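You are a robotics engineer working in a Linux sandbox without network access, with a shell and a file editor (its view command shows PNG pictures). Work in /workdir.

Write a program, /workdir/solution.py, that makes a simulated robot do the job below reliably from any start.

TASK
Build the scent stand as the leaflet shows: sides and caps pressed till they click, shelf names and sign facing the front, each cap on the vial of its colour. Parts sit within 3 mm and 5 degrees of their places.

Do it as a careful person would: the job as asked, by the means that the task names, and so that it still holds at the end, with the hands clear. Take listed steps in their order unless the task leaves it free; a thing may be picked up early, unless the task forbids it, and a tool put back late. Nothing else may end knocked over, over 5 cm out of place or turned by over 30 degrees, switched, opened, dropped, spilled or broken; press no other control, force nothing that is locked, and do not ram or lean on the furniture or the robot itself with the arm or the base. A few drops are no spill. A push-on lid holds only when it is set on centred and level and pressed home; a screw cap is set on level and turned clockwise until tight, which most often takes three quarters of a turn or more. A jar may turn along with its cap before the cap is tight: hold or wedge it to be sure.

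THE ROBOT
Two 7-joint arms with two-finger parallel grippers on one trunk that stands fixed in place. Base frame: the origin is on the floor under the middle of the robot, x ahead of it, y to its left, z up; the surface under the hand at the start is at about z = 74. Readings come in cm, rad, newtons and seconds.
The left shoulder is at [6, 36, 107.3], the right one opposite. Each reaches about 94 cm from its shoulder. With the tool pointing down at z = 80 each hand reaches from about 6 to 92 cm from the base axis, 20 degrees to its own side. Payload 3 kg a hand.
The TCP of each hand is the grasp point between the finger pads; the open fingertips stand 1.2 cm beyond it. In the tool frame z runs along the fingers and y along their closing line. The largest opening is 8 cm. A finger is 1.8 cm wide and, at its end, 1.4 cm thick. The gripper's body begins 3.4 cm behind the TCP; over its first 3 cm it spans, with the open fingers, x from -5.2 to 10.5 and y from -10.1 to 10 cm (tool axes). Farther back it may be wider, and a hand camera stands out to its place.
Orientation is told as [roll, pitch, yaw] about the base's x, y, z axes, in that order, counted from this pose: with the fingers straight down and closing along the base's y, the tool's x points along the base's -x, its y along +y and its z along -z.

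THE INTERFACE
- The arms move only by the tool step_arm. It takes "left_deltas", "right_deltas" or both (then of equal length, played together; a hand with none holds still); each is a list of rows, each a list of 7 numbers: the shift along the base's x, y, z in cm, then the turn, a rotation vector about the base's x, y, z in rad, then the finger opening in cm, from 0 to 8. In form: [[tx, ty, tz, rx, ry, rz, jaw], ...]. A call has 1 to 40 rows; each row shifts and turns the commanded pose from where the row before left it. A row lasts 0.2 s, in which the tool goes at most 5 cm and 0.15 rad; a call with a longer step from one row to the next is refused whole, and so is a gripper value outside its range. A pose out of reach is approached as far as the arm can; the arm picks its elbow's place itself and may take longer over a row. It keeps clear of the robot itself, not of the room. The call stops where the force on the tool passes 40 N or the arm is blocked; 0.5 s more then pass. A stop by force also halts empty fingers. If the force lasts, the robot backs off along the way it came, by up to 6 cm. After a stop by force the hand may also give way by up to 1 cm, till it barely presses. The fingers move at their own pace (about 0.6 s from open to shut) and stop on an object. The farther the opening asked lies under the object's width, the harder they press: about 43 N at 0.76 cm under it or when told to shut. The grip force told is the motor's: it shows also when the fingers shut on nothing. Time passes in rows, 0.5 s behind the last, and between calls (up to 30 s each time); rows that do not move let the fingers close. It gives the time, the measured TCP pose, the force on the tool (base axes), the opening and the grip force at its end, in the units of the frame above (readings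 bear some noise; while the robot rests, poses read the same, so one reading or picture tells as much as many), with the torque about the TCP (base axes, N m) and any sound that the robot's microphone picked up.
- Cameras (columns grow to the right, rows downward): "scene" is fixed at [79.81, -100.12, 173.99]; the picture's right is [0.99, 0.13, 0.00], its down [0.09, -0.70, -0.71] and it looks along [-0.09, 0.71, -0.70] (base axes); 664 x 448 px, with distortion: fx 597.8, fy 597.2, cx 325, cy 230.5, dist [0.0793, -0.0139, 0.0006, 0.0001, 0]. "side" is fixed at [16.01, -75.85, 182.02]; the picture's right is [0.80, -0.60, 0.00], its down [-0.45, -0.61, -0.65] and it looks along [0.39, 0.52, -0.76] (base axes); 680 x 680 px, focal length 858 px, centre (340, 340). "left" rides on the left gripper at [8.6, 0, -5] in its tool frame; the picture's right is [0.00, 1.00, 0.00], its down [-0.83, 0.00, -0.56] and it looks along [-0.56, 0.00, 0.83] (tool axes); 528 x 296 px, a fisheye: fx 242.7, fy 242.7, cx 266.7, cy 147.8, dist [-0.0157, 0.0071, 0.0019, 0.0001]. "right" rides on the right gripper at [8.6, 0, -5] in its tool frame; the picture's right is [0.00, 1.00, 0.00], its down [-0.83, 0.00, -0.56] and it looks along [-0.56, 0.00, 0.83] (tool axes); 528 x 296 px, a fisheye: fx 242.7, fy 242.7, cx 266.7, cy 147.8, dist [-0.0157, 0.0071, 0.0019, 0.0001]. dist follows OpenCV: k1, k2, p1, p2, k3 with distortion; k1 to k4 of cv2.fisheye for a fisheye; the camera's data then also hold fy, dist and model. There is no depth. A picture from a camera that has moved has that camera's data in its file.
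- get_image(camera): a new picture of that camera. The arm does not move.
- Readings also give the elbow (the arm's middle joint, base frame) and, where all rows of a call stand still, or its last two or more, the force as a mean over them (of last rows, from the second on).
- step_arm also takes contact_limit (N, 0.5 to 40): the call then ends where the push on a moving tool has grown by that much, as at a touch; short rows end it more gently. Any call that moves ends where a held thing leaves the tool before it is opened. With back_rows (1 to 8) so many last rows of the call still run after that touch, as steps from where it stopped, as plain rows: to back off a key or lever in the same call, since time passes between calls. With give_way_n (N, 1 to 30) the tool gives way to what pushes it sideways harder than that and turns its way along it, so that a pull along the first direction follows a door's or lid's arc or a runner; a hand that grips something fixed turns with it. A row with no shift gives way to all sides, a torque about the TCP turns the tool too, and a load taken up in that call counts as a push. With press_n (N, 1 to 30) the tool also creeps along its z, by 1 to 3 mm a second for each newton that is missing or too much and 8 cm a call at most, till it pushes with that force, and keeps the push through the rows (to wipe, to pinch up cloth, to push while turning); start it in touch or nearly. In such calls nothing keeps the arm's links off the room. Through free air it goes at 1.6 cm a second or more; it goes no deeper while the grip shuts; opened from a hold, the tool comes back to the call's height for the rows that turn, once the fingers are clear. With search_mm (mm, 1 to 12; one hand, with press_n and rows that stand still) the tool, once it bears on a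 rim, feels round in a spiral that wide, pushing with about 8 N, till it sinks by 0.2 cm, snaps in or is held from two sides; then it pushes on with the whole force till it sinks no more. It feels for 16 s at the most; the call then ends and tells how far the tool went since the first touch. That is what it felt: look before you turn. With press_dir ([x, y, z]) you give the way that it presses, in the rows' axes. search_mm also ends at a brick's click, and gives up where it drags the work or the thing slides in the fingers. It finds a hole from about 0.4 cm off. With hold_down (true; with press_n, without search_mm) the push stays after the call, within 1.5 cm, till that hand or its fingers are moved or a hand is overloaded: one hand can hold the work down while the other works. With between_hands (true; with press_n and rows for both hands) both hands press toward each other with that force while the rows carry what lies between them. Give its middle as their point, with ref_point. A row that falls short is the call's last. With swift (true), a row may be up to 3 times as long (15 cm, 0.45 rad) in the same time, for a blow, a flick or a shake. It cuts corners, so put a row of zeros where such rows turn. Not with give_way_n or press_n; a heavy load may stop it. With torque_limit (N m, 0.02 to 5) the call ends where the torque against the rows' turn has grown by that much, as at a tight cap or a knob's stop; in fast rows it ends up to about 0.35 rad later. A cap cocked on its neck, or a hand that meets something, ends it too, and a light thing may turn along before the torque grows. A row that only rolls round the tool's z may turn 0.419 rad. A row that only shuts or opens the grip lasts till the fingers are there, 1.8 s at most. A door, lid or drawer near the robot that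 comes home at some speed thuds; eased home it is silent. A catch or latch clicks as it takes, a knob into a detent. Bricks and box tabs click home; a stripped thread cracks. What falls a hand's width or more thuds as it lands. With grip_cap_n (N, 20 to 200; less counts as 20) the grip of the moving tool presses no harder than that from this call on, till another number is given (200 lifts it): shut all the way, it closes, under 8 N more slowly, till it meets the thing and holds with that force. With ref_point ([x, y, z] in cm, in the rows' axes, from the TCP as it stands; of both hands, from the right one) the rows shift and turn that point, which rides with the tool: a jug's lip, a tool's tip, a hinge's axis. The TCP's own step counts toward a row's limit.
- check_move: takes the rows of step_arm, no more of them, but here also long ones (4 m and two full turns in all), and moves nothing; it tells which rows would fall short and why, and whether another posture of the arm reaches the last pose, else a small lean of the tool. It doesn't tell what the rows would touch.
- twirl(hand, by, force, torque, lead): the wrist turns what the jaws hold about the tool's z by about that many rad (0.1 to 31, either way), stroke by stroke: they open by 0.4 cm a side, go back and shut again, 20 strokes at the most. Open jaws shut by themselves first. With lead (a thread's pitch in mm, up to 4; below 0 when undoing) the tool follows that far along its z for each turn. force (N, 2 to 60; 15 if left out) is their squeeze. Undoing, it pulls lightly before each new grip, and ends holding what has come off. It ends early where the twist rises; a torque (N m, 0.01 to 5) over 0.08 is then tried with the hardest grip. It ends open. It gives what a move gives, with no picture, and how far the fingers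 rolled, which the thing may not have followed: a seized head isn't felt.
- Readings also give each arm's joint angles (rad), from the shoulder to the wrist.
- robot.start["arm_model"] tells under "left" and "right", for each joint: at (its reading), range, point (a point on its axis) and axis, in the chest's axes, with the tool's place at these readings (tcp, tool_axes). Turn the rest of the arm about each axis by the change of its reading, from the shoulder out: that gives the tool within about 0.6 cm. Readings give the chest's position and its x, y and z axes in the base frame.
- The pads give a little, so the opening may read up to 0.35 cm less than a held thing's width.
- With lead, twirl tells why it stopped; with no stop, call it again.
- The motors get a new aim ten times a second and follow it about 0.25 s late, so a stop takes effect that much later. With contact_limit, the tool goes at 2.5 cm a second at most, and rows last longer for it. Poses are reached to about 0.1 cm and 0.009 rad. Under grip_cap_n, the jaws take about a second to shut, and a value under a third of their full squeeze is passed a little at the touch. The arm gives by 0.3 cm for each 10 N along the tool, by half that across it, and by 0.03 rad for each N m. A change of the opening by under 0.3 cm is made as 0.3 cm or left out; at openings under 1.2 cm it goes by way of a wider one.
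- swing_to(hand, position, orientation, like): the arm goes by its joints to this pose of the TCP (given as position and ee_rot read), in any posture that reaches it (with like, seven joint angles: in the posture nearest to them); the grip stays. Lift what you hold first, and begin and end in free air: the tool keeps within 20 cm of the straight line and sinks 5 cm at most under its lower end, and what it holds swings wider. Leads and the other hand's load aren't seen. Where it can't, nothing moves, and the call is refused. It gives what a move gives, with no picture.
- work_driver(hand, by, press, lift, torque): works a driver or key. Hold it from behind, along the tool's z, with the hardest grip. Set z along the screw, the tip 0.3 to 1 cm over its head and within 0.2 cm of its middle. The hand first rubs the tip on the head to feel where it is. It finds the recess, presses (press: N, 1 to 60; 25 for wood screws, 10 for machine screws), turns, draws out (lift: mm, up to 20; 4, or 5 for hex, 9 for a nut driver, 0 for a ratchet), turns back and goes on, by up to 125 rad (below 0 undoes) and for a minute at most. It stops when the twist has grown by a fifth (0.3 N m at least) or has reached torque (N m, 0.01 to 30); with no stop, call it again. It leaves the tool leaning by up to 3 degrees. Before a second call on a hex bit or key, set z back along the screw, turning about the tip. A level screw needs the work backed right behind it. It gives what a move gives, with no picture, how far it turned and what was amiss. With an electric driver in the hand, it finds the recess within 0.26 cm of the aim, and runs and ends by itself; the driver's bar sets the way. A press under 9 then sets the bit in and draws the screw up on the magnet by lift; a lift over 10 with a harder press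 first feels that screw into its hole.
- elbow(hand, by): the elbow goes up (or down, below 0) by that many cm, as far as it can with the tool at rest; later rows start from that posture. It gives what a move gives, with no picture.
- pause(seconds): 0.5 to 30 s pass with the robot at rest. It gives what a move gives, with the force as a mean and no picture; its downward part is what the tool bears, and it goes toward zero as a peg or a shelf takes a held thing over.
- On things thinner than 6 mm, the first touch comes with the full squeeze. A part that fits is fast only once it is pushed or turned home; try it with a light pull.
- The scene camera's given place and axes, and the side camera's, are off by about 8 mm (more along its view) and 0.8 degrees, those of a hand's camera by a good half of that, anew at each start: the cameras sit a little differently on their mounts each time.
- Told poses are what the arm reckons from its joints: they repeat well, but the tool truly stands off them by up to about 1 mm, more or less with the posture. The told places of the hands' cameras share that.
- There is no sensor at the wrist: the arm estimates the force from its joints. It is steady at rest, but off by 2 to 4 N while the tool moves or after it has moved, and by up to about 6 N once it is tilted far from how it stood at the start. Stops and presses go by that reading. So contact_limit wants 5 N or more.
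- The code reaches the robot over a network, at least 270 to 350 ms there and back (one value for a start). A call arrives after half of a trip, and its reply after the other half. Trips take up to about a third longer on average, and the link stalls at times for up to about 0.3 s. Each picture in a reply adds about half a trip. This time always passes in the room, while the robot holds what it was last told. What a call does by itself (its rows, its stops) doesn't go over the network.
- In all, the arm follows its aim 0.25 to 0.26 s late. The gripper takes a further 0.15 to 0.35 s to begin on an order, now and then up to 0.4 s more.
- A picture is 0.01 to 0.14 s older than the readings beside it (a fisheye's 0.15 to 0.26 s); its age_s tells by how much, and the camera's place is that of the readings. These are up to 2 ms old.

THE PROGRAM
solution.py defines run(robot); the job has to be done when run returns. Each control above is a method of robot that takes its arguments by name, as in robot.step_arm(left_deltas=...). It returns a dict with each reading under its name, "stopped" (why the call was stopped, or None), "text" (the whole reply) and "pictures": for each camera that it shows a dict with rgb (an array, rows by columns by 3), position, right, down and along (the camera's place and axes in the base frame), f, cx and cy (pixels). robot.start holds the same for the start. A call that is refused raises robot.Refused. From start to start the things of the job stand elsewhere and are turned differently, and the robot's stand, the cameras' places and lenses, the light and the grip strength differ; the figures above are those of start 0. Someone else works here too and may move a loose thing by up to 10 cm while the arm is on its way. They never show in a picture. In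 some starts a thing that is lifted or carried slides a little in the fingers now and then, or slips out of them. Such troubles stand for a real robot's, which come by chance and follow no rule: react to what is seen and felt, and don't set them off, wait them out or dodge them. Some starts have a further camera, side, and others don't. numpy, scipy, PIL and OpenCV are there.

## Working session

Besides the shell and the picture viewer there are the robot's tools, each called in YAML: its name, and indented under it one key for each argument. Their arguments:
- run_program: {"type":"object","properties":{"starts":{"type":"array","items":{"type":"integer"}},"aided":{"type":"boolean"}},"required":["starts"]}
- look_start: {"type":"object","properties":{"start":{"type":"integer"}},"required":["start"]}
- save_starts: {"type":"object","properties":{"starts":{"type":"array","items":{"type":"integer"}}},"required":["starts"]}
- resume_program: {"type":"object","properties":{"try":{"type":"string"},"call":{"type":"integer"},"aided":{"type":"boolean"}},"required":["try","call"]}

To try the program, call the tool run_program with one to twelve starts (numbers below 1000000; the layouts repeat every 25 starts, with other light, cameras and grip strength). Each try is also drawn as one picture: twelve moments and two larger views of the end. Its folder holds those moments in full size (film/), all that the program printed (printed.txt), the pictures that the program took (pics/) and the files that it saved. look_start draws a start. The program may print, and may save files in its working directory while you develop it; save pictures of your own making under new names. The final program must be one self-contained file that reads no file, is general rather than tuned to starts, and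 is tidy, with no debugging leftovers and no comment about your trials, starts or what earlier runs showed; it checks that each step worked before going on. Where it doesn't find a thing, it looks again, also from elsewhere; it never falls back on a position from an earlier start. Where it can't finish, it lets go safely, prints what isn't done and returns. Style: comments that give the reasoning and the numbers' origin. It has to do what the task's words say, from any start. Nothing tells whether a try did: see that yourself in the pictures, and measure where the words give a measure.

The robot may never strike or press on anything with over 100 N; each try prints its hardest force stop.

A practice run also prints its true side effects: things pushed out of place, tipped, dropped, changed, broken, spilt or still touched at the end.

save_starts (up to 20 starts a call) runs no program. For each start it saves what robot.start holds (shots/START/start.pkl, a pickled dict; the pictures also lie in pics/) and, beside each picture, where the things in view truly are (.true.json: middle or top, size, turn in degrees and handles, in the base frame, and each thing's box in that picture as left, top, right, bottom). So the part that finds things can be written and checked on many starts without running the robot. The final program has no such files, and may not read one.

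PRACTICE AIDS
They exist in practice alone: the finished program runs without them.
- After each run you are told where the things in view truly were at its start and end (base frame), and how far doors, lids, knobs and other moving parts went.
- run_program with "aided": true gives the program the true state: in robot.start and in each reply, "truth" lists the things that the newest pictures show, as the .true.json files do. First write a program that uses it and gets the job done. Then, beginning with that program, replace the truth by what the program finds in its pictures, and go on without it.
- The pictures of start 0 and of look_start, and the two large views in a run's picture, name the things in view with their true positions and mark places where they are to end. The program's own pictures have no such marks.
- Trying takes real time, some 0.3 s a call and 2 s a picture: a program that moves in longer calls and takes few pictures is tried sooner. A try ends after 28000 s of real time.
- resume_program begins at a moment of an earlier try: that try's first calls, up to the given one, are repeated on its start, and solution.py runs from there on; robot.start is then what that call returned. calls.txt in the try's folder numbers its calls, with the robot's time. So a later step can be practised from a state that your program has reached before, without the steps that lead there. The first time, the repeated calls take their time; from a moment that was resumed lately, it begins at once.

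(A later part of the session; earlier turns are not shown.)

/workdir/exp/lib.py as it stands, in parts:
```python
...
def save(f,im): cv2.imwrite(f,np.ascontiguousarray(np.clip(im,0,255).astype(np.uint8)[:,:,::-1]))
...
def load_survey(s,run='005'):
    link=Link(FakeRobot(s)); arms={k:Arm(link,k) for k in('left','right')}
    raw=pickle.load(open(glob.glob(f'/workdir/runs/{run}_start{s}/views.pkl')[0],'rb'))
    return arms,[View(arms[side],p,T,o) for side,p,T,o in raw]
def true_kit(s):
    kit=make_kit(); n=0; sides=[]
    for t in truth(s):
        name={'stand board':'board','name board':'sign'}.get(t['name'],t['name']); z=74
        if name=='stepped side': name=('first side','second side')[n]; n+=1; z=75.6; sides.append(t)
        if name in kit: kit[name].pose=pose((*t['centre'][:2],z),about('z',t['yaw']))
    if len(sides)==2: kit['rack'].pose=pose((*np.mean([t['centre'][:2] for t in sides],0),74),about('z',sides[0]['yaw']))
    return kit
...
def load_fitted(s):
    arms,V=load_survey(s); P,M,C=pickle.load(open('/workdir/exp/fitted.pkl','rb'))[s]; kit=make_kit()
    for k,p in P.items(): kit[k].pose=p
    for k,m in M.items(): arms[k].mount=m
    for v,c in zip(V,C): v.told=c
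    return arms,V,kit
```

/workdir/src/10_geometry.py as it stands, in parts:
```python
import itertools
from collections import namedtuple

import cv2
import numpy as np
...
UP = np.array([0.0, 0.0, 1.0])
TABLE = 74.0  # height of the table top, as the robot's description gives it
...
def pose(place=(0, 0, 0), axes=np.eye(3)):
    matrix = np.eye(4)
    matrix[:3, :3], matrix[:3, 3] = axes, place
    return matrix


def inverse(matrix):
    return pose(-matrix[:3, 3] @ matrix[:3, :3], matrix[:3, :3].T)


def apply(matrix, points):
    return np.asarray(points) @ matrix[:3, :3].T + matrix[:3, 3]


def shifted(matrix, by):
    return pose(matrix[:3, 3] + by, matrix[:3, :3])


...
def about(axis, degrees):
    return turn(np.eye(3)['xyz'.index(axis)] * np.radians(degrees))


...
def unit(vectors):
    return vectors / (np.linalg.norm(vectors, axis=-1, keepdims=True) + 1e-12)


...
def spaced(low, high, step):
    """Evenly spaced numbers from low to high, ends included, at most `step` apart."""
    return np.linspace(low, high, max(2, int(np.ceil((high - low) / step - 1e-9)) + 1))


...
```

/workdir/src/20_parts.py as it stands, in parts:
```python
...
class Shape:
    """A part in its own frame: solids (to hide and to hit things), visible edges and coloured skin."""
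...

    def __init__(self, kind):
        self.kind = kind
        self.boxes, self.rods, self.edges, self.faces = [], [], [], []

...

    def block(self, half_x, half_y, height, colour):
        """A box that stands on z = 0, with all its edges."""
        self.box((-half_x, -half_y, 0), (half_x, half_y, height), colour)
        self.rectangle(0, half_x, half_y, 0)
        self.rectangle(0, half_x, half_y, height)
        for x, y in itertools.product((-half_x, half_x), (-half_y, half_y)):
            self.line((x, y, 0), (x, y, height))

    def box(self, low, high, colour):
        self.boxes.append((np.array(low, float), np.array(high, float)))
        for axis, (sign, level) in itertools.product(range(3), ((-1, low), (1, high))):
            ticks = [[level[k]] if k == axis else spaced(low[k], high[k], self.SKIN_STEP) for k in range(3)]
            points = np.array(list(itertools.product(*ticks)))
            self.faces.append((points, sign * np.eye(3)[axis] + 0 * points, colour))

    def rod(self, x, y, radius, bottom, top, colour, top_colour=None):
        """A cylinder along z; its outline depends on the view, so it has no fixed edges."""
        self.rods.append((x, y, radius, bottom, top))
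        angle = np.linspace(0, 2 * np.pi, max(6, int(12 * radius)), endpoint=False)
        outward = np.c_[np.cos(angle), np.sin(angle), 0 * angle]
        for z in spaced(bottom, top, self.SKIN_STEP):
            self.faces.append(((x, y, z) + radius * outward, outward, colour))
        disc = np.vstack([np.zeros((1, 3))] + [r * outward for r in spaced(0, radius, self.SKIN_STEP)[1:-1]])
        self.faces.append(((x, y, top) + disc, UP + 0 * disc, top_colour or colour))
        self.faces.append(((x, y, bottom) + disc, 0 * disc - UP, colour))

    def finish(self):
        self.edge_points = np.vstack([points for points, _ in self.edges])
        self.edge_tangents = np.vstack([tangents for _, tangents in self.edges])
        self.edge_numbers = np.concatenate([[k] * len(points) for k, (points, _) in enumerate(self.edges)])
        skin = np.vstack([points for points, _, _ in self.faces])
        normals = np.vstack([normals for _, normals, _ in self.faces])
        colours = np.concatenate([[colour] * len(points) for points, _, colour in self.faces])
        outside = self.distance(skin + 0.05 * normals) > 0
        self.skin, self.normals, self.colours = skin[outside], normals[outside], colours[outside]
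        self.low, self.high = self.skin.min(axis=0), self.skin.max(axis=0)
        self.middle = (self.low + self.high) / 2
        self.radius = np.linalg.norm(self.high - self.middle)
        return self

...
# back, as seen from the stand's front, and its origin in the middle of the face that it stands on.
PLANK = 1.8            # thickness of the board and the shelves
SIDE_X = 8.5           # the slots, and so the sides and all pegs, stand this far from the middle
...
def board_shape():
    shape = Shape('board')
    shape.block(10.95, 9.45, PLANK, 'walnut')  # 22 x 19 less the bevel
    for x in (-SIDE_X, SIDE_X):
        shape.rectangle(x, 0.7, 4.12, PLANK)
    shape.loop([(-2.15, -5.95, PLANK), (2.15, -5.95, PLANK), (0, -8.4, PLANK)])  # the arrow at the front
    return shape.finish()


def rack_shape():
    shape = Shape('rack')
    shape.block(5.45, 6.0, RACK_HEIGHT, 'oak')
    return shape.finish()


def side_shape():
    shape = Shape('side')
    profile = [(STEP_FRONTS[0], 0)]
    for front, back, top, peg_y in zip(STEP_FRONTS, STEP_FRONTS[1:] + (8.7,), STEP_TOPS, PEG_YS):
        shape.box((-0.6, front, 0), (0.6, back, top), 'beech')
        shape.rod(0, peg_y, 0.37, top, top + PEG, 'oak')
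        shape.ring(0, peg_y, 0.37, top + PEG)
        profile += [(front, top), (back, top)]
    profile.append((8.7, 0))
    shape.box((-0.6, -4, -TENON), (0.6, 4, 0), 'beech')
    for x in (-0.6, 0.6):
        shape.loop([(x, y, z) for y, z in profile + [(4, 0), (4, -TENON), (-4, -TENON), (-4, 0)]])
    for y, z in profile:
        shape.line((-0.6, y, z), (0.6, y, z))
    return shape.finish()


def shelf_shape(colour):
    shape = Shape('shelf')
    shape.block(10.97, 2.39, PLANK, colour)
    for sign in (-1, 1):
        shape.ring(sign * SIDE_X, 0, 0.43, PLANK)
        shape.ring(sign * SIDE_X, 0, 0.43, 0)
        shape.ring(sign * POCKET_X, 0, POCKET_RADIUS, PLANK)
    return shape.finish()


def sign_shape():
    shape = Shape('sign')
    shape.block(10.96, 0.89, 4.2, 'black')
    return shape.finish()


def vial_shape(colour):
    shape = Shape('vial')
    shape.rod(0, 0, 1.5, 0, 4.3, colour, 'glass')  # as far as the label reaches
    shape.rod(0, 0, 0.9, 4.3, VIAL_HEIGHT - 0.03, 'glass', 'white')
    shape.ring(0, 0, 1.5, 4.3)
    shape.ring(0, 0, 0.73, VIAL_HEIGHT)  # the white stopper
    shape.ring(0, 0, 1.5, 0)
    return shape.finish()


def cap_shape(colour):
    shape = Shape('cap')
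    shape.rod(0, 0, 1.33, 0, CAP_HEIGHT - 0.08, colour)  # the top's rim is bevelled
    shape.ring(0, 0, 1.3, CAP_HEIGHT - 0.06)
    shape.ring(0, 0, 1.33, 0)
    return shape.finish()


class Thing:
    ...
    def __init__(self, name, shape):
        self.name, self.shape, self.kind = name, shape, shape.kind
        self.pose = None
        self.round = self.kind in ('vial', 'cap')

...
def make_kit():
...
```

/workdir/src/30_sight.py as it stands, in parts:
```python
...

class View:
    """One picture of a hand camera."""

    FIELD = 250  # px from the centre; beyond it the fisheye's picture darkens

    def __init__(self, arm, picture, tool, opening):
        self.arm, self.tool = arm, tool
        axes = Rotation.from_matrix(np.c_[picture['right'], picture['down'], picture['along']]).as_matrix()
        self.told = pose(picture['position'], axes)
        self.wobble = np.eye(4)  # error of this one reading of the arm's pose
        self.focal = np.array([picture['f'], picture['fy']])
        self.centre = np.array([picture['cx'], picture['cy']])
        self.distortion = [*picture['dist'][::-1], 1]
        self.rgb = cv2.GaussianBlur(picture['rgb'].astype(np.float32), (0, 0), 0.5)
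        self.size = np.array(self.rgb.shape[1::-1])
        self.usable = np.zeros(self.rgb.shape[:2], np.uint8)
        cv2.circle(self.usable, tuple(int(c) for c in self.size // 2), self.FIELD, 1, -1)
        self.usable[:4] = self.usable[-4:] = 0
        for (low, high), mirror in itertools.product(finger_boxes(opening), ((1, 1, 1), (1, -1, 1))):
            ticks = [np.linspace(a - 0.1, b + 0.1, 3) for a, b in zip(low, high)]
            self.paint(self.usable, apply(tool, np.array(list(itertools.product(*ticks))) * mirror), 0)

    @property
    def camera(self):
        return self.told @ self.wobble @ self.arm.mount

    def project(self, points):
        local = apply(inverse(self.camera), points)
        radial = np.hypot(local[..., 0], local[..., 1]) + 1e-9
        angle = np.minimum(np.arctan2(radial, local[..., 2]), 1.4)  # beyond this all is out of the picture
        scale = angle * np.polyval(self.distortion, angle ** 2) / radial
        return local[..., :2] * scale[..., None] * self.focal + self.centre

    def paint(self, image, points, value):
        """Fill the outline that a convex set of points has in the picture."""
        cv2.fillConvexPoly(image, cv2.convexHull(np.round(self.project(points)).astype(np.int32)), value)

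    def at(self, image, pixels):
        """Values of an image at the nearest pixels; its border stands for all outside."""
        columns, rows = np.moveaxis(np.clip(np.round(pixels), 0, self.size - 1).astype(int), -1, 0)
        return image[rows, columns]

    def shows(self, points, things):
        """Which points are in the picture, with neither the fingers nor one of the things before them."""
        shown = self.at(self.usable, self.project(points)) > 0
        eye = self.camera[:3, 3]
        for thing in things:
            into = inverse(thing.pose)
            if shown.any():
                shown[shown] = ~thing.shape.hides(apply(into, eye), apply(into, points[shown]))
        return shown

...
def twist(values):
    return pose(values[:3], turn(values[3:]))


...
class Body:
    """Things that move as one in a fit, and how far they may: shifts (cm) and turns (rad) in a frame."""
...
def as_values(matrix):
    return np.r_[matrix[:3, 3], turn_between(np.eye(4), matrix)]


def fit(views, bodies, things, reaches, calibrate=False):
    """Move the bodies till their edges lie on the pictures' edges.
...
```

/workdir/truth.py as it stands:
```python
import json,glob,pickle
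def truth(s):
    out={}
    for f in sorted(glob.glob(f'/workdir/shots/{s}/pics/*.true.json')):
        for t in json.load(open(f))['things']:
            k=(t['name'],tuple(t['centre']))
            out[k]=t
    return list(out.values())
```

```bash
cd /workdir; python - <<'E'
import re
s=open('src/30_sight.py').read()
s=s.replace('''class View:
    """One picture of a hand camera."""
''','''# Tones of the parts, measured against the table's so that light and colour cast drop out: ranges of
# hue (degrees in the plane of log red/green and log blue/green), saturation (the distance in that
# plane) and log brightness.
TONES = {'red': ((-14, 10), (0.5, 2.0), (-2.0, 0.4)),
         'orange': ((-53, -31), (0.48, 1.5), (-1.8, 0.4)),
         'yellow': ((-98, -70), (0.45, 2.0), (-1.7, 0.7)),
         'green': ((-168, -112), (0.22, 1.5), (-2.1, 0.4)),
         'blue': ((102, 152), (0.28, 1.3), (-2.0, 0.4)),
         'purple': ((45, 85), (0.28, 1.3), (-1.9, 0.5)),
         'pink': ((0, 43), (0.16, 0.6), (-1.0, 0.8)),
         'brown': ((-46, -15), (0.17, 0.62), (-1.7, 0.0)),
         'beech': ((-72, -47), (0.17, 0.85), (-1.4, 0.6)),
         'glass': ((-45, 12), (0.25, 1.1), (-4.0, -1.2)),
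         'cream': ((-200, 200), (-1, 0.22), (0.12, 2.0)),
         'black': ((-200, 200), (-1, 0.2), (-4.0, -1.2)),
         'sheen': ((-200, 200), (-1, 0.14), (-4.0, -0.25))}  # black that mirrors the ceiling
TONE_BLUR = (8, 0.1, 0.12)  # the ranges fade out over this much

# All that the arms reach of the table.
AREA = np.array([[18.0, -66.0], [104.0, 66.0]])


def plane(area, z, step):
    """A grid of points over an area, at one height."""
    x, y = np.meshgrid(*(np.arange(low, high + 1e-6, step) for low, high in area.T), indexing='ij')
    return np.stack([x, y, z + 0 * x], axis=-1)


class View:
    """One picture of a hand camera."""
''')
s=s.replace('''apply(tool, np.array(list(itertools.product(*ticks))) * mirror), 0)
''','''apply(tool, np.array(list(itertools.product(*ticks))) * mirror), 0)
        self.likenesses = {}
''')
s=s.replace('''    def shows(self, points, things):''','''    @cached_property
    def logs(self):
        """Log red/green, log blue/green and log brightness; 10 levels are added to calm the dark."""
        red, green, blue = np.moveaxis(np.log(self.rgb + 10), 2, 0)
        return np.dstack([red - green, blue - green, np.log(self.rgb.mean(axis=2) + 10)])

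    @cached_property
    def tones(self):
        """Hue, saturation and brightness of each pixel, against the table's.

        The table is the commonest of the nearly grey colours.  Its brightness is taken locally, for the shadows.
        """
        inside = np.zeros_like(self.usable)
        self.paint(inside, plane(AREA * (1, 0.75) + [[12, 0], [-12, 0]], TABLE, 4).reshape(-1, 3), 1)
        inside &= self.usable
        chroma, bright = self.logs[..., :2], self.logs[..., 2]
        counts, reds, blues = np.histogram2d(*chroma[(inside > 0) & (bright > 4)].T, (24, 32), [[-0.12, 0.12], [-0.3, 0.02]])
        red, blue = np.unravel_index(ndimage.gaussian_filter(counts, 1.5).argmax(), counts.shape)
        chroma = chroma - np.float32([reds[red:red + 2].mean(), blues[blue:blue + 2].mean()])
        saturation = np.linalg.norm(chroma, axis=2)
        table = np.float32(inside * (saturation < 0.05) * (bright > 3.8)) + 1e-6
        usual = np.average(bright, weights=table)
        local = (cv2.blur(table * bright, (91, 91)) + 0.02 * usual) / (cv2.blur(table, (91, 91)) + 0.02)
        return np.degrees(np.arctan2(chroma[..., 1], chroma[..., 0])), saturation, bright - local

    def likeness(self, tone):
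        """How well each pixel has one of the TONES, from 0 to 1."""
        if tone not in self.likenesses:
            self.likenesses[tone] = np.prod([np.clip(0.5 + np.minimum(value - low, high - value) / blur, 0, 1)
                                             for value, (low, high), blur in zip(self.tones, TONES[tone], TONE_BLUR)], axis=0)
        return self.likenesses[tone]

    def shows(self, points, things):''')
open('src/30_sight.py','w').write(s)
s=open('src/10_geometry.py').read().replace('from collections import namedtuple\n','from collections import namedtuple\nfrom functools import cached_property\n'); open('src/10_geometry.py','w').write(s)
s=open('src/20_parts.py').read()
s=s.replace("'walnut'","'brown'").replace("'oak'","'beech'").replace("'white'","'cream'")
s=s.replace('''    def __init__(self, kind):
        self.kind = kind
''','''    def __init__(self, kind, tone):
        self.kind, self.tone = kind, tone
        self.mark = None  # where the front differs from the back, if the outline does not show it
''')
s=s.replace("def block(self, half_x, half_y, height, colour):","def block(self, half_x, half_y, height, top_tone=None):")
s=s.replace("(half_x, half_y, height), colour)","(half_x, half_y, height), top_tone)")
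s=s.replace("def box(self, low, high, colour):","def box(self, low, high, top_tone=None):")
s=s.replace("self.faces.append((points, sign * np.eye(3)[axis] + 0 * points, colour))","self.faces.append((points, sign * np.eye(3)[axis] + 0 * points, top_tone if (axis, sign) == (2, 1) else None))")
s=s.replace("def rod(self, x, y, radius, bottom, top, colour, top_colour=None):","def rod(self, x, y, radius, bottom, top, tone=None, top_tone=None):")
s=s.replace("outward, outward, colour))","outward, outward, tone))").replace("top_colour or colour","top_tone").replace("0 * disc - UP, colour))","0 * disc - UP, top_tone))")
s=s.replace("colours = np.concatenate([[colour] * len(points) for points, _, colour in self.faces])","tones = np.concatenate([[tone or self.tone] * len(points) for points, _, tone in self.faces])")
s=s.replace("self.colours = skin[outside], normals[outside], colours[outside]","self.tones = skin[outside], normals[outside], tones[outside]")
s=s.replace("Shape('board')","Shape('board', 'brown')").replace("PLANK, 'brown')","PLANK)").replace("Shape('rack')","Shape('rack', 'beech')").replace("Shape('side')","Shape('side', 'beech')")
s=s.replace("RACK_HEIGHT, 'beech')","RACK_HEIGHT)").replace("top), 'beech')","top))").replace("PEG, 'beech')","PEG)").replace("4, 0), 'beech')","4, 0))")
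s=s.replace("Shape('shelf')","Shape('shelf', colour)").replace("PLANK, colour)","PLANK)").replace("Shape('sign')","Shape('sign', 'black')").replace("4.2, 'black')","4.2, 'sheen')")
s=s.replace("Shape('vial')","Shape('vial', colour)").replace("Shape('cap')","Shape('cap', colour)").replace("0.08, colour)","0.08)")
s=s.replace("""the arrow at the front
""","""the arrow at the front
    shape.mark = (-5, -7, PLANK), (5, -6.3, PLANK), UP
""")
s=s.replace("""    shape.block(10.97, 2.39, PLANK)
""","""    shape.block(10.97, 2.39, PLANK)
    shape.mark = (-10.2, -2.4, 0.65), (10.2, -2.4, 1.15), FRONT  # the names
""")
s=s.replace("""4.2, 'sheen')
""","""4.2, 'sheen')
    shape.mark = (-10, -0.9, 1.0), (10, -0.9, 3.2), FRONT  # the writing
""")
s=s.replace("PLANK = 1.8  ","FRONT = np.array([0.0, -1.0, 0.0])\nPLANK = 1.8  ")
open('src/20_parts.py','w').write(s)
E
cat > src/35_finder.py <<'E'
# ---------------------------------------------------------------------------
# Finding the parts
# ---------------------------------------------------------------------------

ON_TABLE = (1.0, 1.0, 0.005, 0.0005, 0.0005, 0.1)  # slack of a thing that rests flat


def guesses(shape, rest, views, area, count):
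    """Poses at which a shape best matches its colour in the views; `rest` says which way up it lies.

    Every point inside a solid has its colour from wherever it is seen, and points around it do not.
    So level slices through the views are compared with slices through the shape.
    """
    step = 0.5
    skin = apply(rest, shape.skin)
    middle = (skin.min(axis=0) + skin.max(axis=0)) / 2 * (1, 1, 0)
    reach = step * np.ceil((np.linalg.norm((skin - middle)[:, :2], axis=1).max() + 2) / step)
    upright_and_round = not shape.boxes and abs(rest[2, 2]) > 0.9
    yaws = [0] if upright_and_round else np.arange(0, 180 if shape.mark else 360, 6)
    placings = [pose(axes=about('z', yaw)) @ shifted(rest, -middle) for yaw in yaws]
    bottom, top = max(TABLE, skin[:, 2].min()), skin[:, 2].max()
    layers = int(np.clip(np.ceil((top - bottom) / 2), 1, 4))
    scores = 0
    for z in bottom + (top - bottom) * (np.arange(layers) + 0.6) / layers:
        grid, total, seen = plane(area, z, step), 0, 0.5
        for view in views:
            pixels = view.project(grid)
            usable = view.at(view.usable, pixels)
            total, seen = total + usable * view.at(view.likeness(shape.tone), pixels), seen + usable
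        patch, matches = plane(np.array([[-reach] * 2, [reach] * 2]), z, step), []
        for placing in placings:
            distance = shape.distance(apply(inverse(placing), patch))
            inside, around = distance < 0.15, (distance > 0.6) & (distance < 2)
            kernel = inside / max(inside.sum(), 1) - 0.8 * around / max(around.sum(), 1)
            matches.append(cv2.filter2D(np.float32(total / seen), -1, kernel, borderType=cv2.BORDER_CONSTANT))
        scores = scores + np.array(matches) / layers
    peaks = np.argwhere((scores > 0.08) & (scores == ndimage.maximum_filter(scores, (9, 7, 7), mode='wrap')))
    peaks = peaks[np.argsort(-scores[tuple(peaks.T)])[:count]]
    return [shifted(placings[k], grid[i, j] * (1, 1, 0)) for k, i, j in peaks]


def colour_match(thing, views, things):
    """The share of a thing's visible skin that has the right tone."""
    shape = thing.shape
    points, normals = apply(thing.pose, shape.skin), shape.normals @ thing.pose[:3, :3].T
    total, weights = 0, 1e-6
    for view in views:
        toward = view.camera[:3, 3] - points
        facing = (unit(toward) * normals).sum(axis=1)
        shown = facing > 0.3
        shown[shown] = view.shows(points[shown], things)
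        weight = facing / (toward ** 2).sum(axis=1)  # as large as it is in the picture
        for tone in set(shape.tones[shown]):
            part = shown & (shape.tones == tone)
            total += weight[part] @ view.at(view.likeness(tone), view.project(points[part]))
        weights += weight[shown].sum()
    return total / weights


def overlap(thing, others):
    """How deep a thing's skin lies inside one of the others (cm)."""
    skin = apply(thing.pose, thing.shape.skin)
    return max([0] + [-other.shape.distance(apply(inverse(other.pose), skin)).min() for other in others])


def search(thing, views, others, rests, area=AREA, slack=ON_TABLE, count=4):
    """Set a thing's pose to the best that colours and edges give; return how good it is, from 0 to 1."""
    best, things = (0, None), others + [thing]
    for rest in rests:
        for thing.pose in guesses(thing.shape, rest, views, area, count):
            body = Body([thing], slack)
            fit(views, [body], things, (8, 5, 3))
            if overlap(thing, [other for other in others if other.kind != 'rack']) < 0.45:
                quality = body.support * np.sqrt(colour_match(thing, views, things))
                best = max(best, (quality, thing.pose), key=lambda pair: pair[0])
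    quality, thing.pose = best
    return quality


def mark_contrast(thing, views, things):
    """How much the brightness varies along the place of a thing's mark, and how well that place is seen."""
    low, high, normal = thing.shape.mark
    lines = np.linspace(low, high, 4)
    points = np.stack(np.broadcast_arrays(spaced(low[0], high[0], 0.2), lines[:, 1:2], lines[:, 2:]), axis=-1)
    points, contrasts, weights = apply(thing.pose, points), [0], [1e-6]
    for view in views:
        toward = view.camera[:3, 3] - points.mean(axis=(0, 1))
        sharpness = unit(toward) @ thing.pose[:3, :3] @ normal * view.focal[0] / np.linalg.norm(toward)  # px/cm
        shown = view.shows(points.reshape(-1, 3), things).reshape(points.shape[:2]).all(axis=0)
        if sharpness > 2.5 and shown.mean() > 0.7:
            bright = view.at(view.logs[..., 2], view.project(points[:, shown])).mean(axis=0)
            contrasts.append(np.std(bright - ndimage.gaussian_filter1d(bright, 12)))
            weights.append(sharpness ** 2)
    return np.average(contrasts, weights=weights), np.sqrt(max(weights))


E
cat > exp/t_find.py <<'E'
from exp.lib import *
NOM=pose((8.635,0,-5.12),np.c_[[0,1,0],[-.8269,0,-.5624],[-.5624,0,.8269]])
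out={}
for s in map(int,sys.argv[1:]):
    t0=time.time(); arms,V=load_survey(s); kit=make_kit(); tk=true_kit(s); found=[]; Q={}
    for v in V: v.told=v.told@twist(.5*as_values(inverse(v.told)@v.tool@NOM))
    for kinds in(('board','shelf'),('sign','side','rack','vial','cap')):
        for kind in kinds:
            for t in kit.values():
                if t.kind==kind:
                    Q[t.name]=search(t,V,found,[pose((0,0,74+1.6*(kind=='side')))])
                    if t.pose is not None: found.append(t)
        fit(V,[Body([t],ON_TABLE) for t in found],found,(8,6,4,3,2.5),True)
    if np.linalg.norm(kit['first side'].middle-tk['first side'].middle)>3: tk['first side'],tk['second side']=tk['second side'],tk['first side']
    bad=[(k,(t.middle-tk[k].middle).round(1)) for k,t in kit.items() if t.pose is None or tk[k].pose is not None and np.linalg.norm(t.middle-tk[k].middle)>.35]
    M=[]
    for k,t in kit.items():
        if t.shape.mark and t.kind!='rack':
            if t.pose[:3,0]@tk[k].pose[:3,0]<0: t.pose=t.pose@pose(axes=about('z',180))
            a=mark_contrast(t,V,found); t.pose=t.pose@pose(axes=about('z',180)); b=mark_contrast(t,V,found); t.pose=t.pose@pose(axes=about('z',180))
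            M.append('%s %.2f(%.0f)/%.2f(%.0f)'%(k[:4],*a,*b))
    print(s,'%.0fs'%(time.time()-t0),bad,{k:round(float(q),2) for k,q in Q.items() if q<.68},*M)
    out[s]=({t.name:t.pose for t in found},{k:a.mount for k,a in arms.items()},[v.told@v.wobble for v in V])
pickle.dump(out,open('exp/fitted.pkl','wb'))
E
python -m exp.t_find 0 1 2 3 4 5 6 7 8 9 10 11
```

```text
Traceback (most recent call last):
  File "/workdir/exp/t_find.py", line 15, in <module>
    bad=[(k,(t.middle-tk[k].middle).round(1)) for k,t in kit.items() if t.pose is None or tk[k].pose is not None and np.linalg.norm(t.middle-tk[k].middle)>.35]
             ^^^^^^^^
  File "/workdir/src/20_parts.py", line 215, in middle
    return apply(self.pose, self.shape.middle)
  File "/workdir/src/10_geometry.py", line 31, in apply
    return np.asarray(points) @ matrix[:3, :3].T + matrix[:3, 3]
                                ~~~~~~^^^^^^^^
TypeError: 'NoneType' object is not subscriptable
```

```bash
cd /workdir; sed -i 's/bad=\[(k,(t.middle-tk\[k\].middle).round(1))/bad=[(k,None if t.pose is None else (t.middle-tk[k].middle).round(1))/' exp/t_find.py; python -m exp.t_find 0 1 2 3 4 5 6 7 8 9 10 11
```

```text
0 22s [('rack', None), ('sign', array([-58.8,  54.6,   0. ])), ('second side', array([ 0.3,  9.5, -0. ]))] {'brown shelf': 0.66, 'cream shelf': 0.65, 'sign': 0.26, 'first side': 0.66, 'second side': 0.12, 'rack': 0.0, 'blue vial': 0.66, 'purple vial': 0.68, 'green vial': 0.6} boar 0.32(7)/0.03(7) sign 0.06(3)/0.00(0) brow 0.17(3)/0.49(3) pink 0.17(4)/0.00(0) crea 0.18(3)/0.26(3)
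1 24s [('second side', array([-0.7,  6. ,  0. ]))] {'board': 0.58, 'pink shelf': 0.59, 'sign': 0.61, 'blue vial': 0.65, 'purple vial': 0.66} boar 0.35(6)/0.04(7) sign 0.08(4)/0.04(3) brow 0.18(4)/0.09(3) pink 0.18(4)/0.00(0) crea 0.20(3)/0.09(3)
2 26s [('second side', array([1.4, 5.9, 0. ]))] {'first side': 0.64} boar 0.30(8)/0.04(8) sign 0.12(4)/0.06(3) brow 0.17(4)/0.37(3) pink 0.19(4)/0.00(0) crea 0.19(3)/0.07(3)
3 23s [('sign', array([-56.8,  49.7,   0. ])), ('second side', array([2.6, 5.5, 0. ]))] {'cream shelf': 0.57, 'sign': 0.33, 'first side': 0.62, 'red vial': 0.66, 'orange cap': 0.57} boar 0.26(8)/0.11(6) sign 0.00(0)/0.00(0) brow 0.17(4)/0.07(3) pink 0.21(4)/0.00(0) crea 0.20(3)/0.06(3)
4 24s [('sign', array([-33.8, -12. ,  -0. ])), ('second side', array([ 1.9,  6.1, -0. ]))] {'board': 0.59, 'brown shelf': 0.56, 'cream shelf': 0.51, 'sign': 0.43, 'first side': 0.53, 'second side': 0.37, 'blue vial': 0.67, 'green vial': 0.65} boar 0.38(8)/0.04(8) sign 0.00(0)/0.05(3) brow 0.15(4)/0.00(0) pink 0.19(4)/0.00(0) crea 0.20(4)/0.08(3)
5 23s [] {'board': 0.6, 'brown shelf': 0.63, 'cream shelf': 0.55, 'first side': 0.51, 'second side': 0.66} boar 0.26(8)/0.03(6) sign 0.13(4)/0.06(3) brow 0.17(3)/0.18(3) pink 0.00(0)/0.04(3) crea 0.22(3)/0.06(4)
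6 23s [('second side', array([-0.6,  6.1, -0. ])), ('orange vial', array([-30.6,   9.8,   0. ])), ('orange cap', None)] {'board': 0.63, 'brown shelf': 0.59, 'cream shelf': 0.38, 'first side': 0.65, 'rack': 0.65, 'orange vial': 0.17, 'orange cap': 0.0} boar 0.40(7)/0.05(5) sign 0.08(3)/0.04(4) brow 0.21(4)/0.00(0) pink 0.22(4)/0.00(0) crea 0.22(4)/0.08(3)
7 24s [('sign', array([-43.3,  42.8,  -0. ])), ('second side', array([-0.1,  6. ,  0. ]))] {'sign': 0.46, 'blue vial': 0.57, 'red vial': 0.65, 'green vial': 0.55, 'red cap': 0.61} boar 0.28(7)/0.05(8) sign 0.00(0)/0.06(3) brow 0.17(3)/0.05(3) pink 0.19(4)/0.00(0) crea 0.17(3)/0.07(4)
8 27s [('second side', array([-1.9,  5.8,  0. ]))] {'board': 0.49, 'brown shelf': 0.62, 'pink shelf': 0.53, 'cream shelf': 0.46, 'first side': 0.67, 'red vial': 0.68, 'purple vial': 0.57} boar 0.29(8)/0.14(7) sign 0.10(3)/0.07(3) brow 0.18(3)/0.05(3) pink 0.21(4)/0.00(0) crea 0.23(3)/0.08(3)
9 27s [] {'board': 0.66, 'red vial': 0.66} boar 0.32(7)/0.05(8) sign 0.10(4)/0.05(4) brow 0.17(4)/0.08(3) pink 0.21(4)/0.00(0) crea 0.21(3)/0.09(4)
10 25s [('second side', array([3.7, 5. , 0. ]))] {'board': 0.68, 'first side': 0.62, 'red vial': 0.65} boar 0.31(7)/0.03(7) sign 0.10(4)/0.06(3) brow 0.17(3)/0.38(3) pink 0.16(4)/0.00(0) crea 0.16(3)/0.13(4)
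11 27s [('sign', array([-32. ,  33.8,  -0. ]))] {'board': 0.57, 'brown shelf': 0.67, 'pink shelf': 0.68, 'cream shelf': 0.6, 'sign': 0.48, 'second side': 0.55} boar 0.34(7)/0.05(7) sign 0.07(3)/0.00(0) brow 0.21(4)/0.00(0) pink 0.21(4)/0.00(0) crea 0.23(4)/0.12(3)
```

```bash
cd /workdir; cat > exp/t_tab.py <<'E'
from exp.lib import *
ims=[]
for s in (0,2,4,6,8,11):
    arms,V,kit=load_fitted(s); g=plane(np.array([[10,-75],[112,75.]]),74,.6); tot=0; n=.01; col=0; sm=0
    for v in V:
        px=v.project(g); u=v.at(v.usable,px); hue,sat,L=v.tones
        b=cv2.GaussianBlur(v.logs[...,2],(0,0),.8); k=np.ones((5,5),np.uint8); rng=cv2.dilate(b,k)-cv2.erode(b,k)
        tab=(cv2.blur(sat,(3,3))<.07)&(rng<.18)&(L>-.7)
        tot=tot+u*v.at(tab,px); n=n+u; col=col+u[...,None]*v.at(v.rgb,px)
    ims.append(np.vstack([col/n[...,None],np.dstack([tot/n*255]*3),np.dstack([(tot/n>.55)*255,n*25,n*25])]))
save('v/a.png',np.hstack(ims))
E
python -m exp.t_tab
```

```text
(no output)
```

```bash
cd /workdir; python - <<'E'
from exp.lib import *
arms,V,kit=load_fitted(6); tk=true_kit(6); print(tk['orange vial'].middle,tk['orange cap'].middle)
ims=[]
for v in V:
    px=v.project(tk['orange vial'].middle)
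    if v.at(v.usable,px):
        c=tuple(px.tolist()); ims.append(np.vstack([cv2.resize(cv2.getRectSubPix(i,(50,50),c),None,fx=3,fy=3) for i in (v.rgb,np.float32(np.dstack([v.likeness('orange')*255]*3)))])); print([round(float(v.at(t,px)),2) for t in v.tones])
save('v/b.png',np.hstack(ims))
E
```

```text
[ 72.9   -21.8    76.935] [ 42.61245622 -11.80748445  74.86      ]
[-4.39, 0.82, -1.83]
[-31.55, 0.83, -0.96]
[1.13, 1.0, -1.85]
[-14.32, 0.68, -1.69]
[17.21, 0.2, -2.14]
[-27.62, 1.06, -1.59]
[-23.71, 0.87, -1.24]
[-28.28, 1.02, -1.35]
[-24.63, 0.66, -1.61]
```

View /workdir/v/a.png

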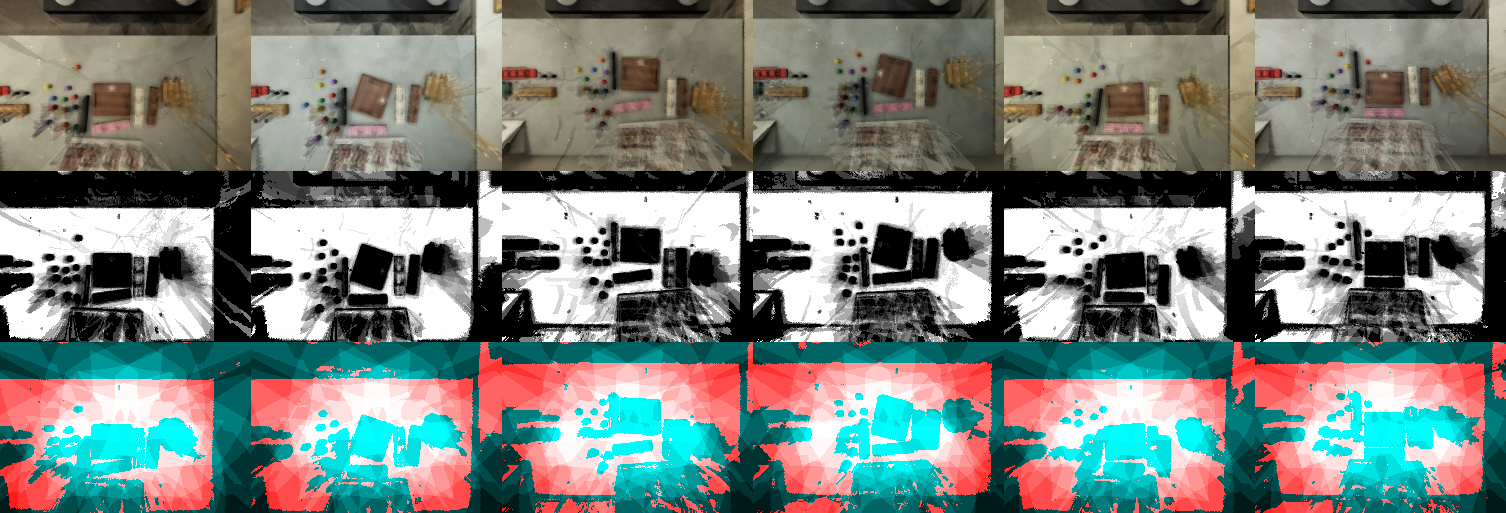

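View /workdir/v/b.png

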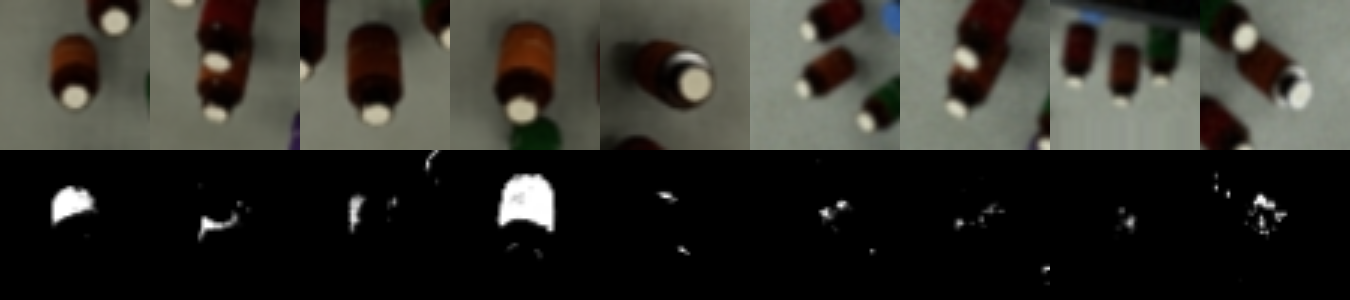

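```bash
cd /workdir; python - <<'E'
s=open('src/30_sight.py').read()
s=s.replace("'orange': ((-53, -31), (0.48, 1.5), (-1.8, 0.4))","'orange': ((-55, -21), (0.5, 1.6), (-1.9, 0.4))")
s=s.replace("""    def likeness(self, tone):""",'''    @cached_property
    def plain(self):
        """Pixels that are grey and even, like the bare table."""
        _, saturation, bright = self.tones
        spread = cv2.morphologyEx(cv2.GaussianBlur(bright, (0, 0), 0.8), cv2.MORPH_GRADIENT, np.ones((5, 5), np.uint8))
        return (cv2.blur(saturation, (3, 3)) < 0.08) & (spread < 0.2) & (bright > -0.9)

    def likeness(self, tone):''')
open('src/30_sight.py','w').write(s)
s=open('src/35_finder.py').read()
s=s.replace("def guesses(shape, rest, views, area, count):","def guesses(shape, rest, views, room, area, count):")
s=s.replace("""    scores = 0
""","""    images = [np.max([view.likeness(tone) * (1 if tone == shape.tone else 0.5) for tone in set(shape.tones)], axis=0)
              for view in views]
    scores = 0
""")
s=s.replace("""        for view in views:
            pixels = view.project(grid)""","""        for view, image in zip(views, images):
            pixels = view.project(grid)""").replace("view.at(view.likeness(shape.tone), pixels), seen","view.at(image, pixels), seen")
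s=s.replace("    peaks = np.argwhere(","    scores *= room.over_table(grid)\n    peaks = np.argwhere(")
s=s.replace('''    """The share of a thing's visible skin that has the right tone."""
    shape = thing.shape
    points, normals = apply(thing.pose, shape.skin), shape.normals @ thing.pose[:3, :3].T
''','''    """The share of a thing's visible skin that has its colour."""
    shape = thing.shape
    coloured = shape.tones == shape.tone
    points, normals = apply(thing.pose, shape.skin[coloured]), shape.normals[coloured] @ thing.pose[:3, :3].T
''')
s=s.replace('''        for tone in set(shape.tones[shown]):
            part = shown & (shape.tones == tone)
            total += weight[part] @ view.at(view.likeness(tone), view.project(points[part]))
''','''        total += weight[shown] @ view.at(view.likeness(shape.tone), view.project(points[shown]))
''')
s=s.replace('''    """How deep a thing's skin lies inside one of the others (cm)."""
    skin = apply(thing.pose, thing.shape.skin)
    return max([0] + [-other.shape.distance(apply(inverse(other.pose), skin)).min() for other in others])
''','''    """Whether a thing lies inside one of the others, by more than a fit could be off."""
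    core = apply(thing.pose, thing.shape.skin - 0.35 * thing.shape.normals)
    return any((other.shape.distance(apply(inverse(other.pose), core)) < -0.2).mean() > 0.08 for other in others)
''')
s=s.replace("def search(thing, views, others, rests, area=AREA, slack=ON_TABLE, count=4):","def search(thing, views, room, others, rests, area=AREA, slack=ON_TABLE, count=5):")
s=s.replace("rest, views, area, count):\n            body","rest, views, room, area, count):\n            body")
s=s.replace("if overlap(thing, [other for other in others if other.kind != 'rack']) < 0.45:","if not overlap(thing, others):")
s=s.replace('''ON_TABLE =''','''class Room:
    """What the pictures show besides the kit: where the table is, and what else stands on it."""

    HEIGHTS = np.arange(1.5, 21, 1.5)  # above the table; higher up the gripper is clear of all

    def __init__(self, views):
        self.grid = plane(AREA, TABLE, 1)
        votes = np.array([self.votes(view, view.plain, self.grid) for view in views]).sum(axis=0)
        patches, _ = ndimage.label(ndimage.binary_opening(votes[0] > 0.55 * votes[1], np.ones((3, 3))))
        largest = patches == np.argmax(np.bincount(patches.ravel())[1:]) + 1
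        self.table = np.zeros(largest.shape, np.uint8)
        cv2.fillConvexPoly(self.table, cv2.convexHull(np.argwhere(largest)[:, ::-1].astype(np.int32)), 1)
        self.inland = ndimage.distance_transform_edt(np.pad(self.table, 1))[1:-1, 1:-1]
        self.cells = (self.grid[self.table > 0][:, None] + self.HEIGHTS[:, None] * UP)
        self.counts = np.zeros((2, *self.cells.shape[:2]), int)
        self.clutter = np.zeros((0, 3))

    @staticmethod
    def votes(view, mask, points):
        pixels = view.project(points)
        seen = view.at(view.usable, pixels) > 0
        return np.array([seen & (view.at(mask, pixels) > 0), seen])

    def over_table(self, points, margin=2):
        cells = np.clip(np.round(points[..., :2] - AREA[0]).astype(int), 0, np.array(self.table.shape) - 1)
        return self.inland[cells[..., 0], cells[..., 1]] > margin

    def carve(self, views, things):
        """Space is empty where the bare table or a part of the kit is seen through it."""
        for view in views:
            kit = np.zeros_like(view.usable)
            for thing in things:
                for corners in thing.shape.hulls:
                    view.paint(kit, apply(thing.pose, corners), 1)
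            clear = cv2.morphologyEx(cv2.dilate(kit, np.ones((7, 7))) | view.plain, cv2.MORPH_CLOSE, np.ones((3, 3)))
            self.counts += self.votes(view, cv2.erode(clear, np.ones((5, 5))), self.cells)
        clear, seen = self.counts
        filled = (seen > 0) & (clear < np.minimum(2, 0.5 * seen))
        self.clutter = self.cells[np.minimum.accumulate(filled, axis=1)]  # nothing floats


ON_TABLE =''')
open('src/35_finder.py','w').write(s)
s=open('src/20_parts.py').read()
s=s.replace("self.boxes, self.rods, self.edges, self.faces = [], [], [], []","self.boxes, self.rods, self.hulls, self.edges, self.faces = [], [], [], [], []")
s=s.replace("""np.array(high, float)))
""","""np.array(high, float)))
        self.hulls.append(np.array(list(itertools.product(*np.linspace(low, high, 3).T))))
""")
s=s.replace("""        for z in spaced(bottom, top, self.SKIN_STEP):""","""        self.hulls.append(np.vstack([(x, y, z) + radius * outward for z in (bottom, top)]))
        for z in spaced(bottom, top, self.SKIN_STEP):""")
open('src/20_parts.py','w').write(s)
s=open('exp/t_find.py').read()
s=s.replace("    for kinds in","    room=Room(V)\n    for kinds in").replace("search(t,V,found","search(t,V,room,found").replace("q<.68","q<.55")
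s=s.replace("'sign','side','rack'","'sign','side','rack'").replace(",*M)",")")
s=s.replace("    out[s]=","""    room.carve(V,found); H=np.zeros(room.table.shape); c=np.round(room.clutter[:,:2]-AREA[0]).astype(int); np.maximum.at(H,tuple(c.T),room.clutter[:,2]-74)
    im=cv2.applyColorMap(np.uint8(H*12),cv2.COLORMAP_JET)[...,::-1]*(H>0)[...,None]+(room.table*70*(H==0))[...,None]
    for t in found: c=np.round(apply(t.pose,t.shape.skin)[:,:2]-AREA[0]).astype(int); c=c[H[tuple(c.T)]==0]; im[tuple(c.T)]=200
    ims.append(cv2.resize(np.uint8(im[::-1,::-1]),None,fx=3,fy=3,interpolation=0))
    out[s]=""").replace("out={}","out={}; ims=[]")
s+="save('v/a.png',np.vstack([np.hstack(ims[i:i+4]) for i in range(0,len(ims),4)]))\n"
open('exp/t_find.py','w').write(s)
E
python -m exp.t_find 0 1 2 3 4 5 6 7 8 9 10 11
```

```text
0 30s [('second side', array([ 2.6,  5.8, -0. ]))] {'second side': 0.31}
1 30s [] {}
2 31s [] {}
3 28s [] {}
4 31s [] {'cream shelf': 0.54}
5 29s [('orange vial', array([-35.6,   1.4,   0. ])), ('orange cap', None), ('pink shelf', array([-1.5,  5.4,  0. ])), ('yellow vial', array([-17.3,  -8.1,   0. ])), ('green vial', array([-15.6,  -8.6,   0. ]))] {'pink shelf': 0.29, 'cream shelf': 0.54, 'second side': 0.51, 'orange vial': 0.23, 'yellow vial': 0.29, 'green vial': 0.35, 'orange cap': 0.0, 'yellow cap': 0.28, 'green cap': 0.04}
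6 29s [('second side', array([ 8. , 13.1,  0. ]))] {'cream shelf': 0.38, 'second side': 0.25}
7 25s [('orange vial', array([-33.7,   5.9,   0. ])), ('orange cap', None), ('pink shelf', array([-0.1,  3.2,  0. ])), ('purple vial', array([-42.2,  15.2,   0. ])), ('purple cap', None), ('green vial', array([-0.3,  1.5,  0. ]))] {'pink shelf': 0.48, 'sign': 0.3, 'second side': 0.45, 'orange vial': 0.21, 'purple vial': 0.23, 'green vial': 0.2, 'orange cap': 0.0, 'purple cap': 0.0}
8 27s [('second side', array([ 0.3,  6. , -0. ])), ('orange vial', array([-28. ,  -4.6,   0. ])), ('orange cap', None)] {'board': 0.49, 'pink shelf': 0.53, 'cream shelf': 0.46, 'second side': 0.33, 'orange vial': 0.27, 'purple vial': 0.5, 'orange cap': 0.0}
9 28s [] {}
10 26s [('green vial', array([-29.7,   1.8,   0. ])), ('green cap', None)] {'green vial': 0.25, 'green cap': 0.0}
11 29s [] {}
```

View /workdir/v/a.png

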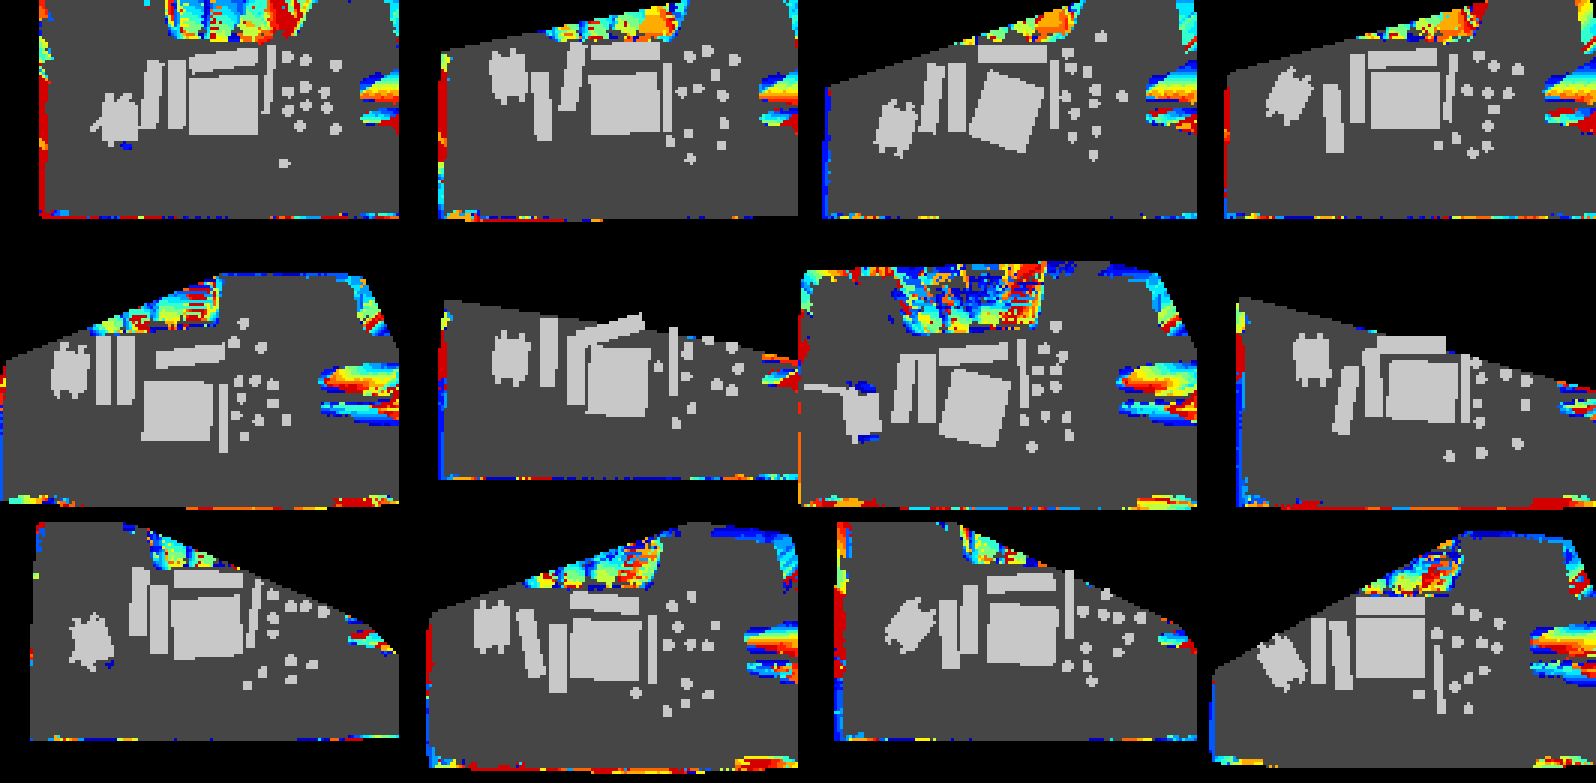

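```bash
cd /workdir; python - <<'E'
s=open('src/35_finder.py').read()
s=s.replace('''        self.table = np.zeros(largest.shape, np.uint8)
        cv2.fillConvexPoly(self.table, cv2.convexHull(np.argwhere(largest)[:, ::-1].astype(np.int32)), 1)
        self.inland = ndimage.distance_transform_edt(np.pad(self.table, 1))[1:-1, 1:-1]
        self.cells = (self.grid[self.table > 0][:, None] + self.HEIGHTS[:, None] * UP)
''','''        table = np.zeros(largest.shape, np.uint8)
        cv2.fillConvexPoly(table, cv2.convexHull(np.argwhere(largest)[:, ::-1].astype(np.int32)), 1)
        table = np.maximum.accumulate(table, axis=0)  # things hide its back, which is out of reach
        self.inland = ndimage.distance_transform_edt(np.pad(table, ((1, 0), (0, 0))))[1:]
        self.cells = self.grid[self.inland > 5][:, None] + self.HEIGHTS[:, None] * UP
''').replace("np.array(self.table.shape)","np.array(self.inland.shape)")
s=s.replace('''            kit = np.zeros_like(view.usable)
            for thing in things:
                for corners in thing.shape.hulls:
                    view.paint(kit, apply(thing.pose, corners), 1)
            clear = cv2.morphologyEx(cv2.dilate(kit, np.ones((7, 7))) | view.plain, cv2.MORPH_CLOSE, np.ones((3, 3)))
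''','''            kit = cv2.dilate(view.covered(things), np.ones((7, 7)))
            clear = cv2.morphologyEx(kit | view.plain, cv2.MORPH_CLOSE, np.ones((3, 3)))
''')
s=s.replace("def guesses(shape, rest, views, room, area, count):","def guesses(shape, rest, views, room, others, area, count):").replace("rest, views, room, area, count):\n            body","rest, views, room, others, area, count):\n            body")
s=s.replace('''    scores = 0
''','''    masks = [view.usable > view.covered([other for other in others if other.shape.tone == shape.tone]) for view in views]
    scores = 0
''').replace("for view, image in zip(views, images):","for view, image, mask in zip(views, images, masks):").replace("usable = view.at(view.usable, pixels)\n            total","usable = view.at(mask, pixels)\n            total")
open('src/35_finder.py','w').write(s)
s=open('src/30_sight.py').read()
s=s.replace('''    def at(self, image, pixels):''','''    def covered(self, things):
        mask = np.zeros_like(self.usable)
        for thing in things:
            for corners in thing.shape.hulls:
                self.paint(mask, apply(thing.pose, corners), 1)
        return mask

    def at(self, image, pixels):''')
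open('src/30_sight.py','w').write(s)
s=open('exp/t_find.py').read().replace("room.table.shape","room.inland.shape").replace("room.table*70","(room.inland>0)*70")
open('exp/t_find.py','w').write(s)
E
python -m exp.t_find 0 1 2 3 4 5 6 7 8 9 10 11; python - <<'E'
from truth import truth
print([[t['yaw'] for t in truth(s) if t['name']=='stepped side'] for s in range(25)])
E
```

```text
0 29s [] {}
1 28s [] {}
2 28s [('second side', array([ 0.4,  1.4, -0. ]))] {'second side': 0.46}
3 26s [] {}
4 26s [('rack', array([-0.4, -3. , -0. ]))] {'cream shelf': 0.51, 'rack': 0.45}
5 24s [] {'cream shelf': 0.54, 'second side': 0.51}
6 27s [] {'cream shelf': 0.38}
7 25s [] {}
8 27s [] {'board': 0.49, 'pink shelf': 0.48, 'cream shelf': 0.46, 'second side': 0.49, 'purple vial': 0.5}
9 29s [] {}
10 27s [] {}
11 30s [] {}
[[-90.0, -90.0], [-81.0, -81.0], [-104.0, -104.0], [-116.0, -116.0], [-98.0, -98.0], [-97.0, -97.0], [-85.0, -85.0], [-88.0, -88.0], [-73.0, -73.0], [-88.0, -88.0], [-127.0, -127.0], [-59.0, -59.0], [-121.0, -121.0], [-84.0, -84.0], [-60.0, -60.0], [-99.0, -99.0], [-125.0, -125.0], [-124.0, -124.0], [-102.0, -102.0], [-96.0, -96.0], [-102.0, -102.0], [-62.0, -62.0], [-92.0, -92.0], [-60.0, -60.0], [-112.0, -112.0]]
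```

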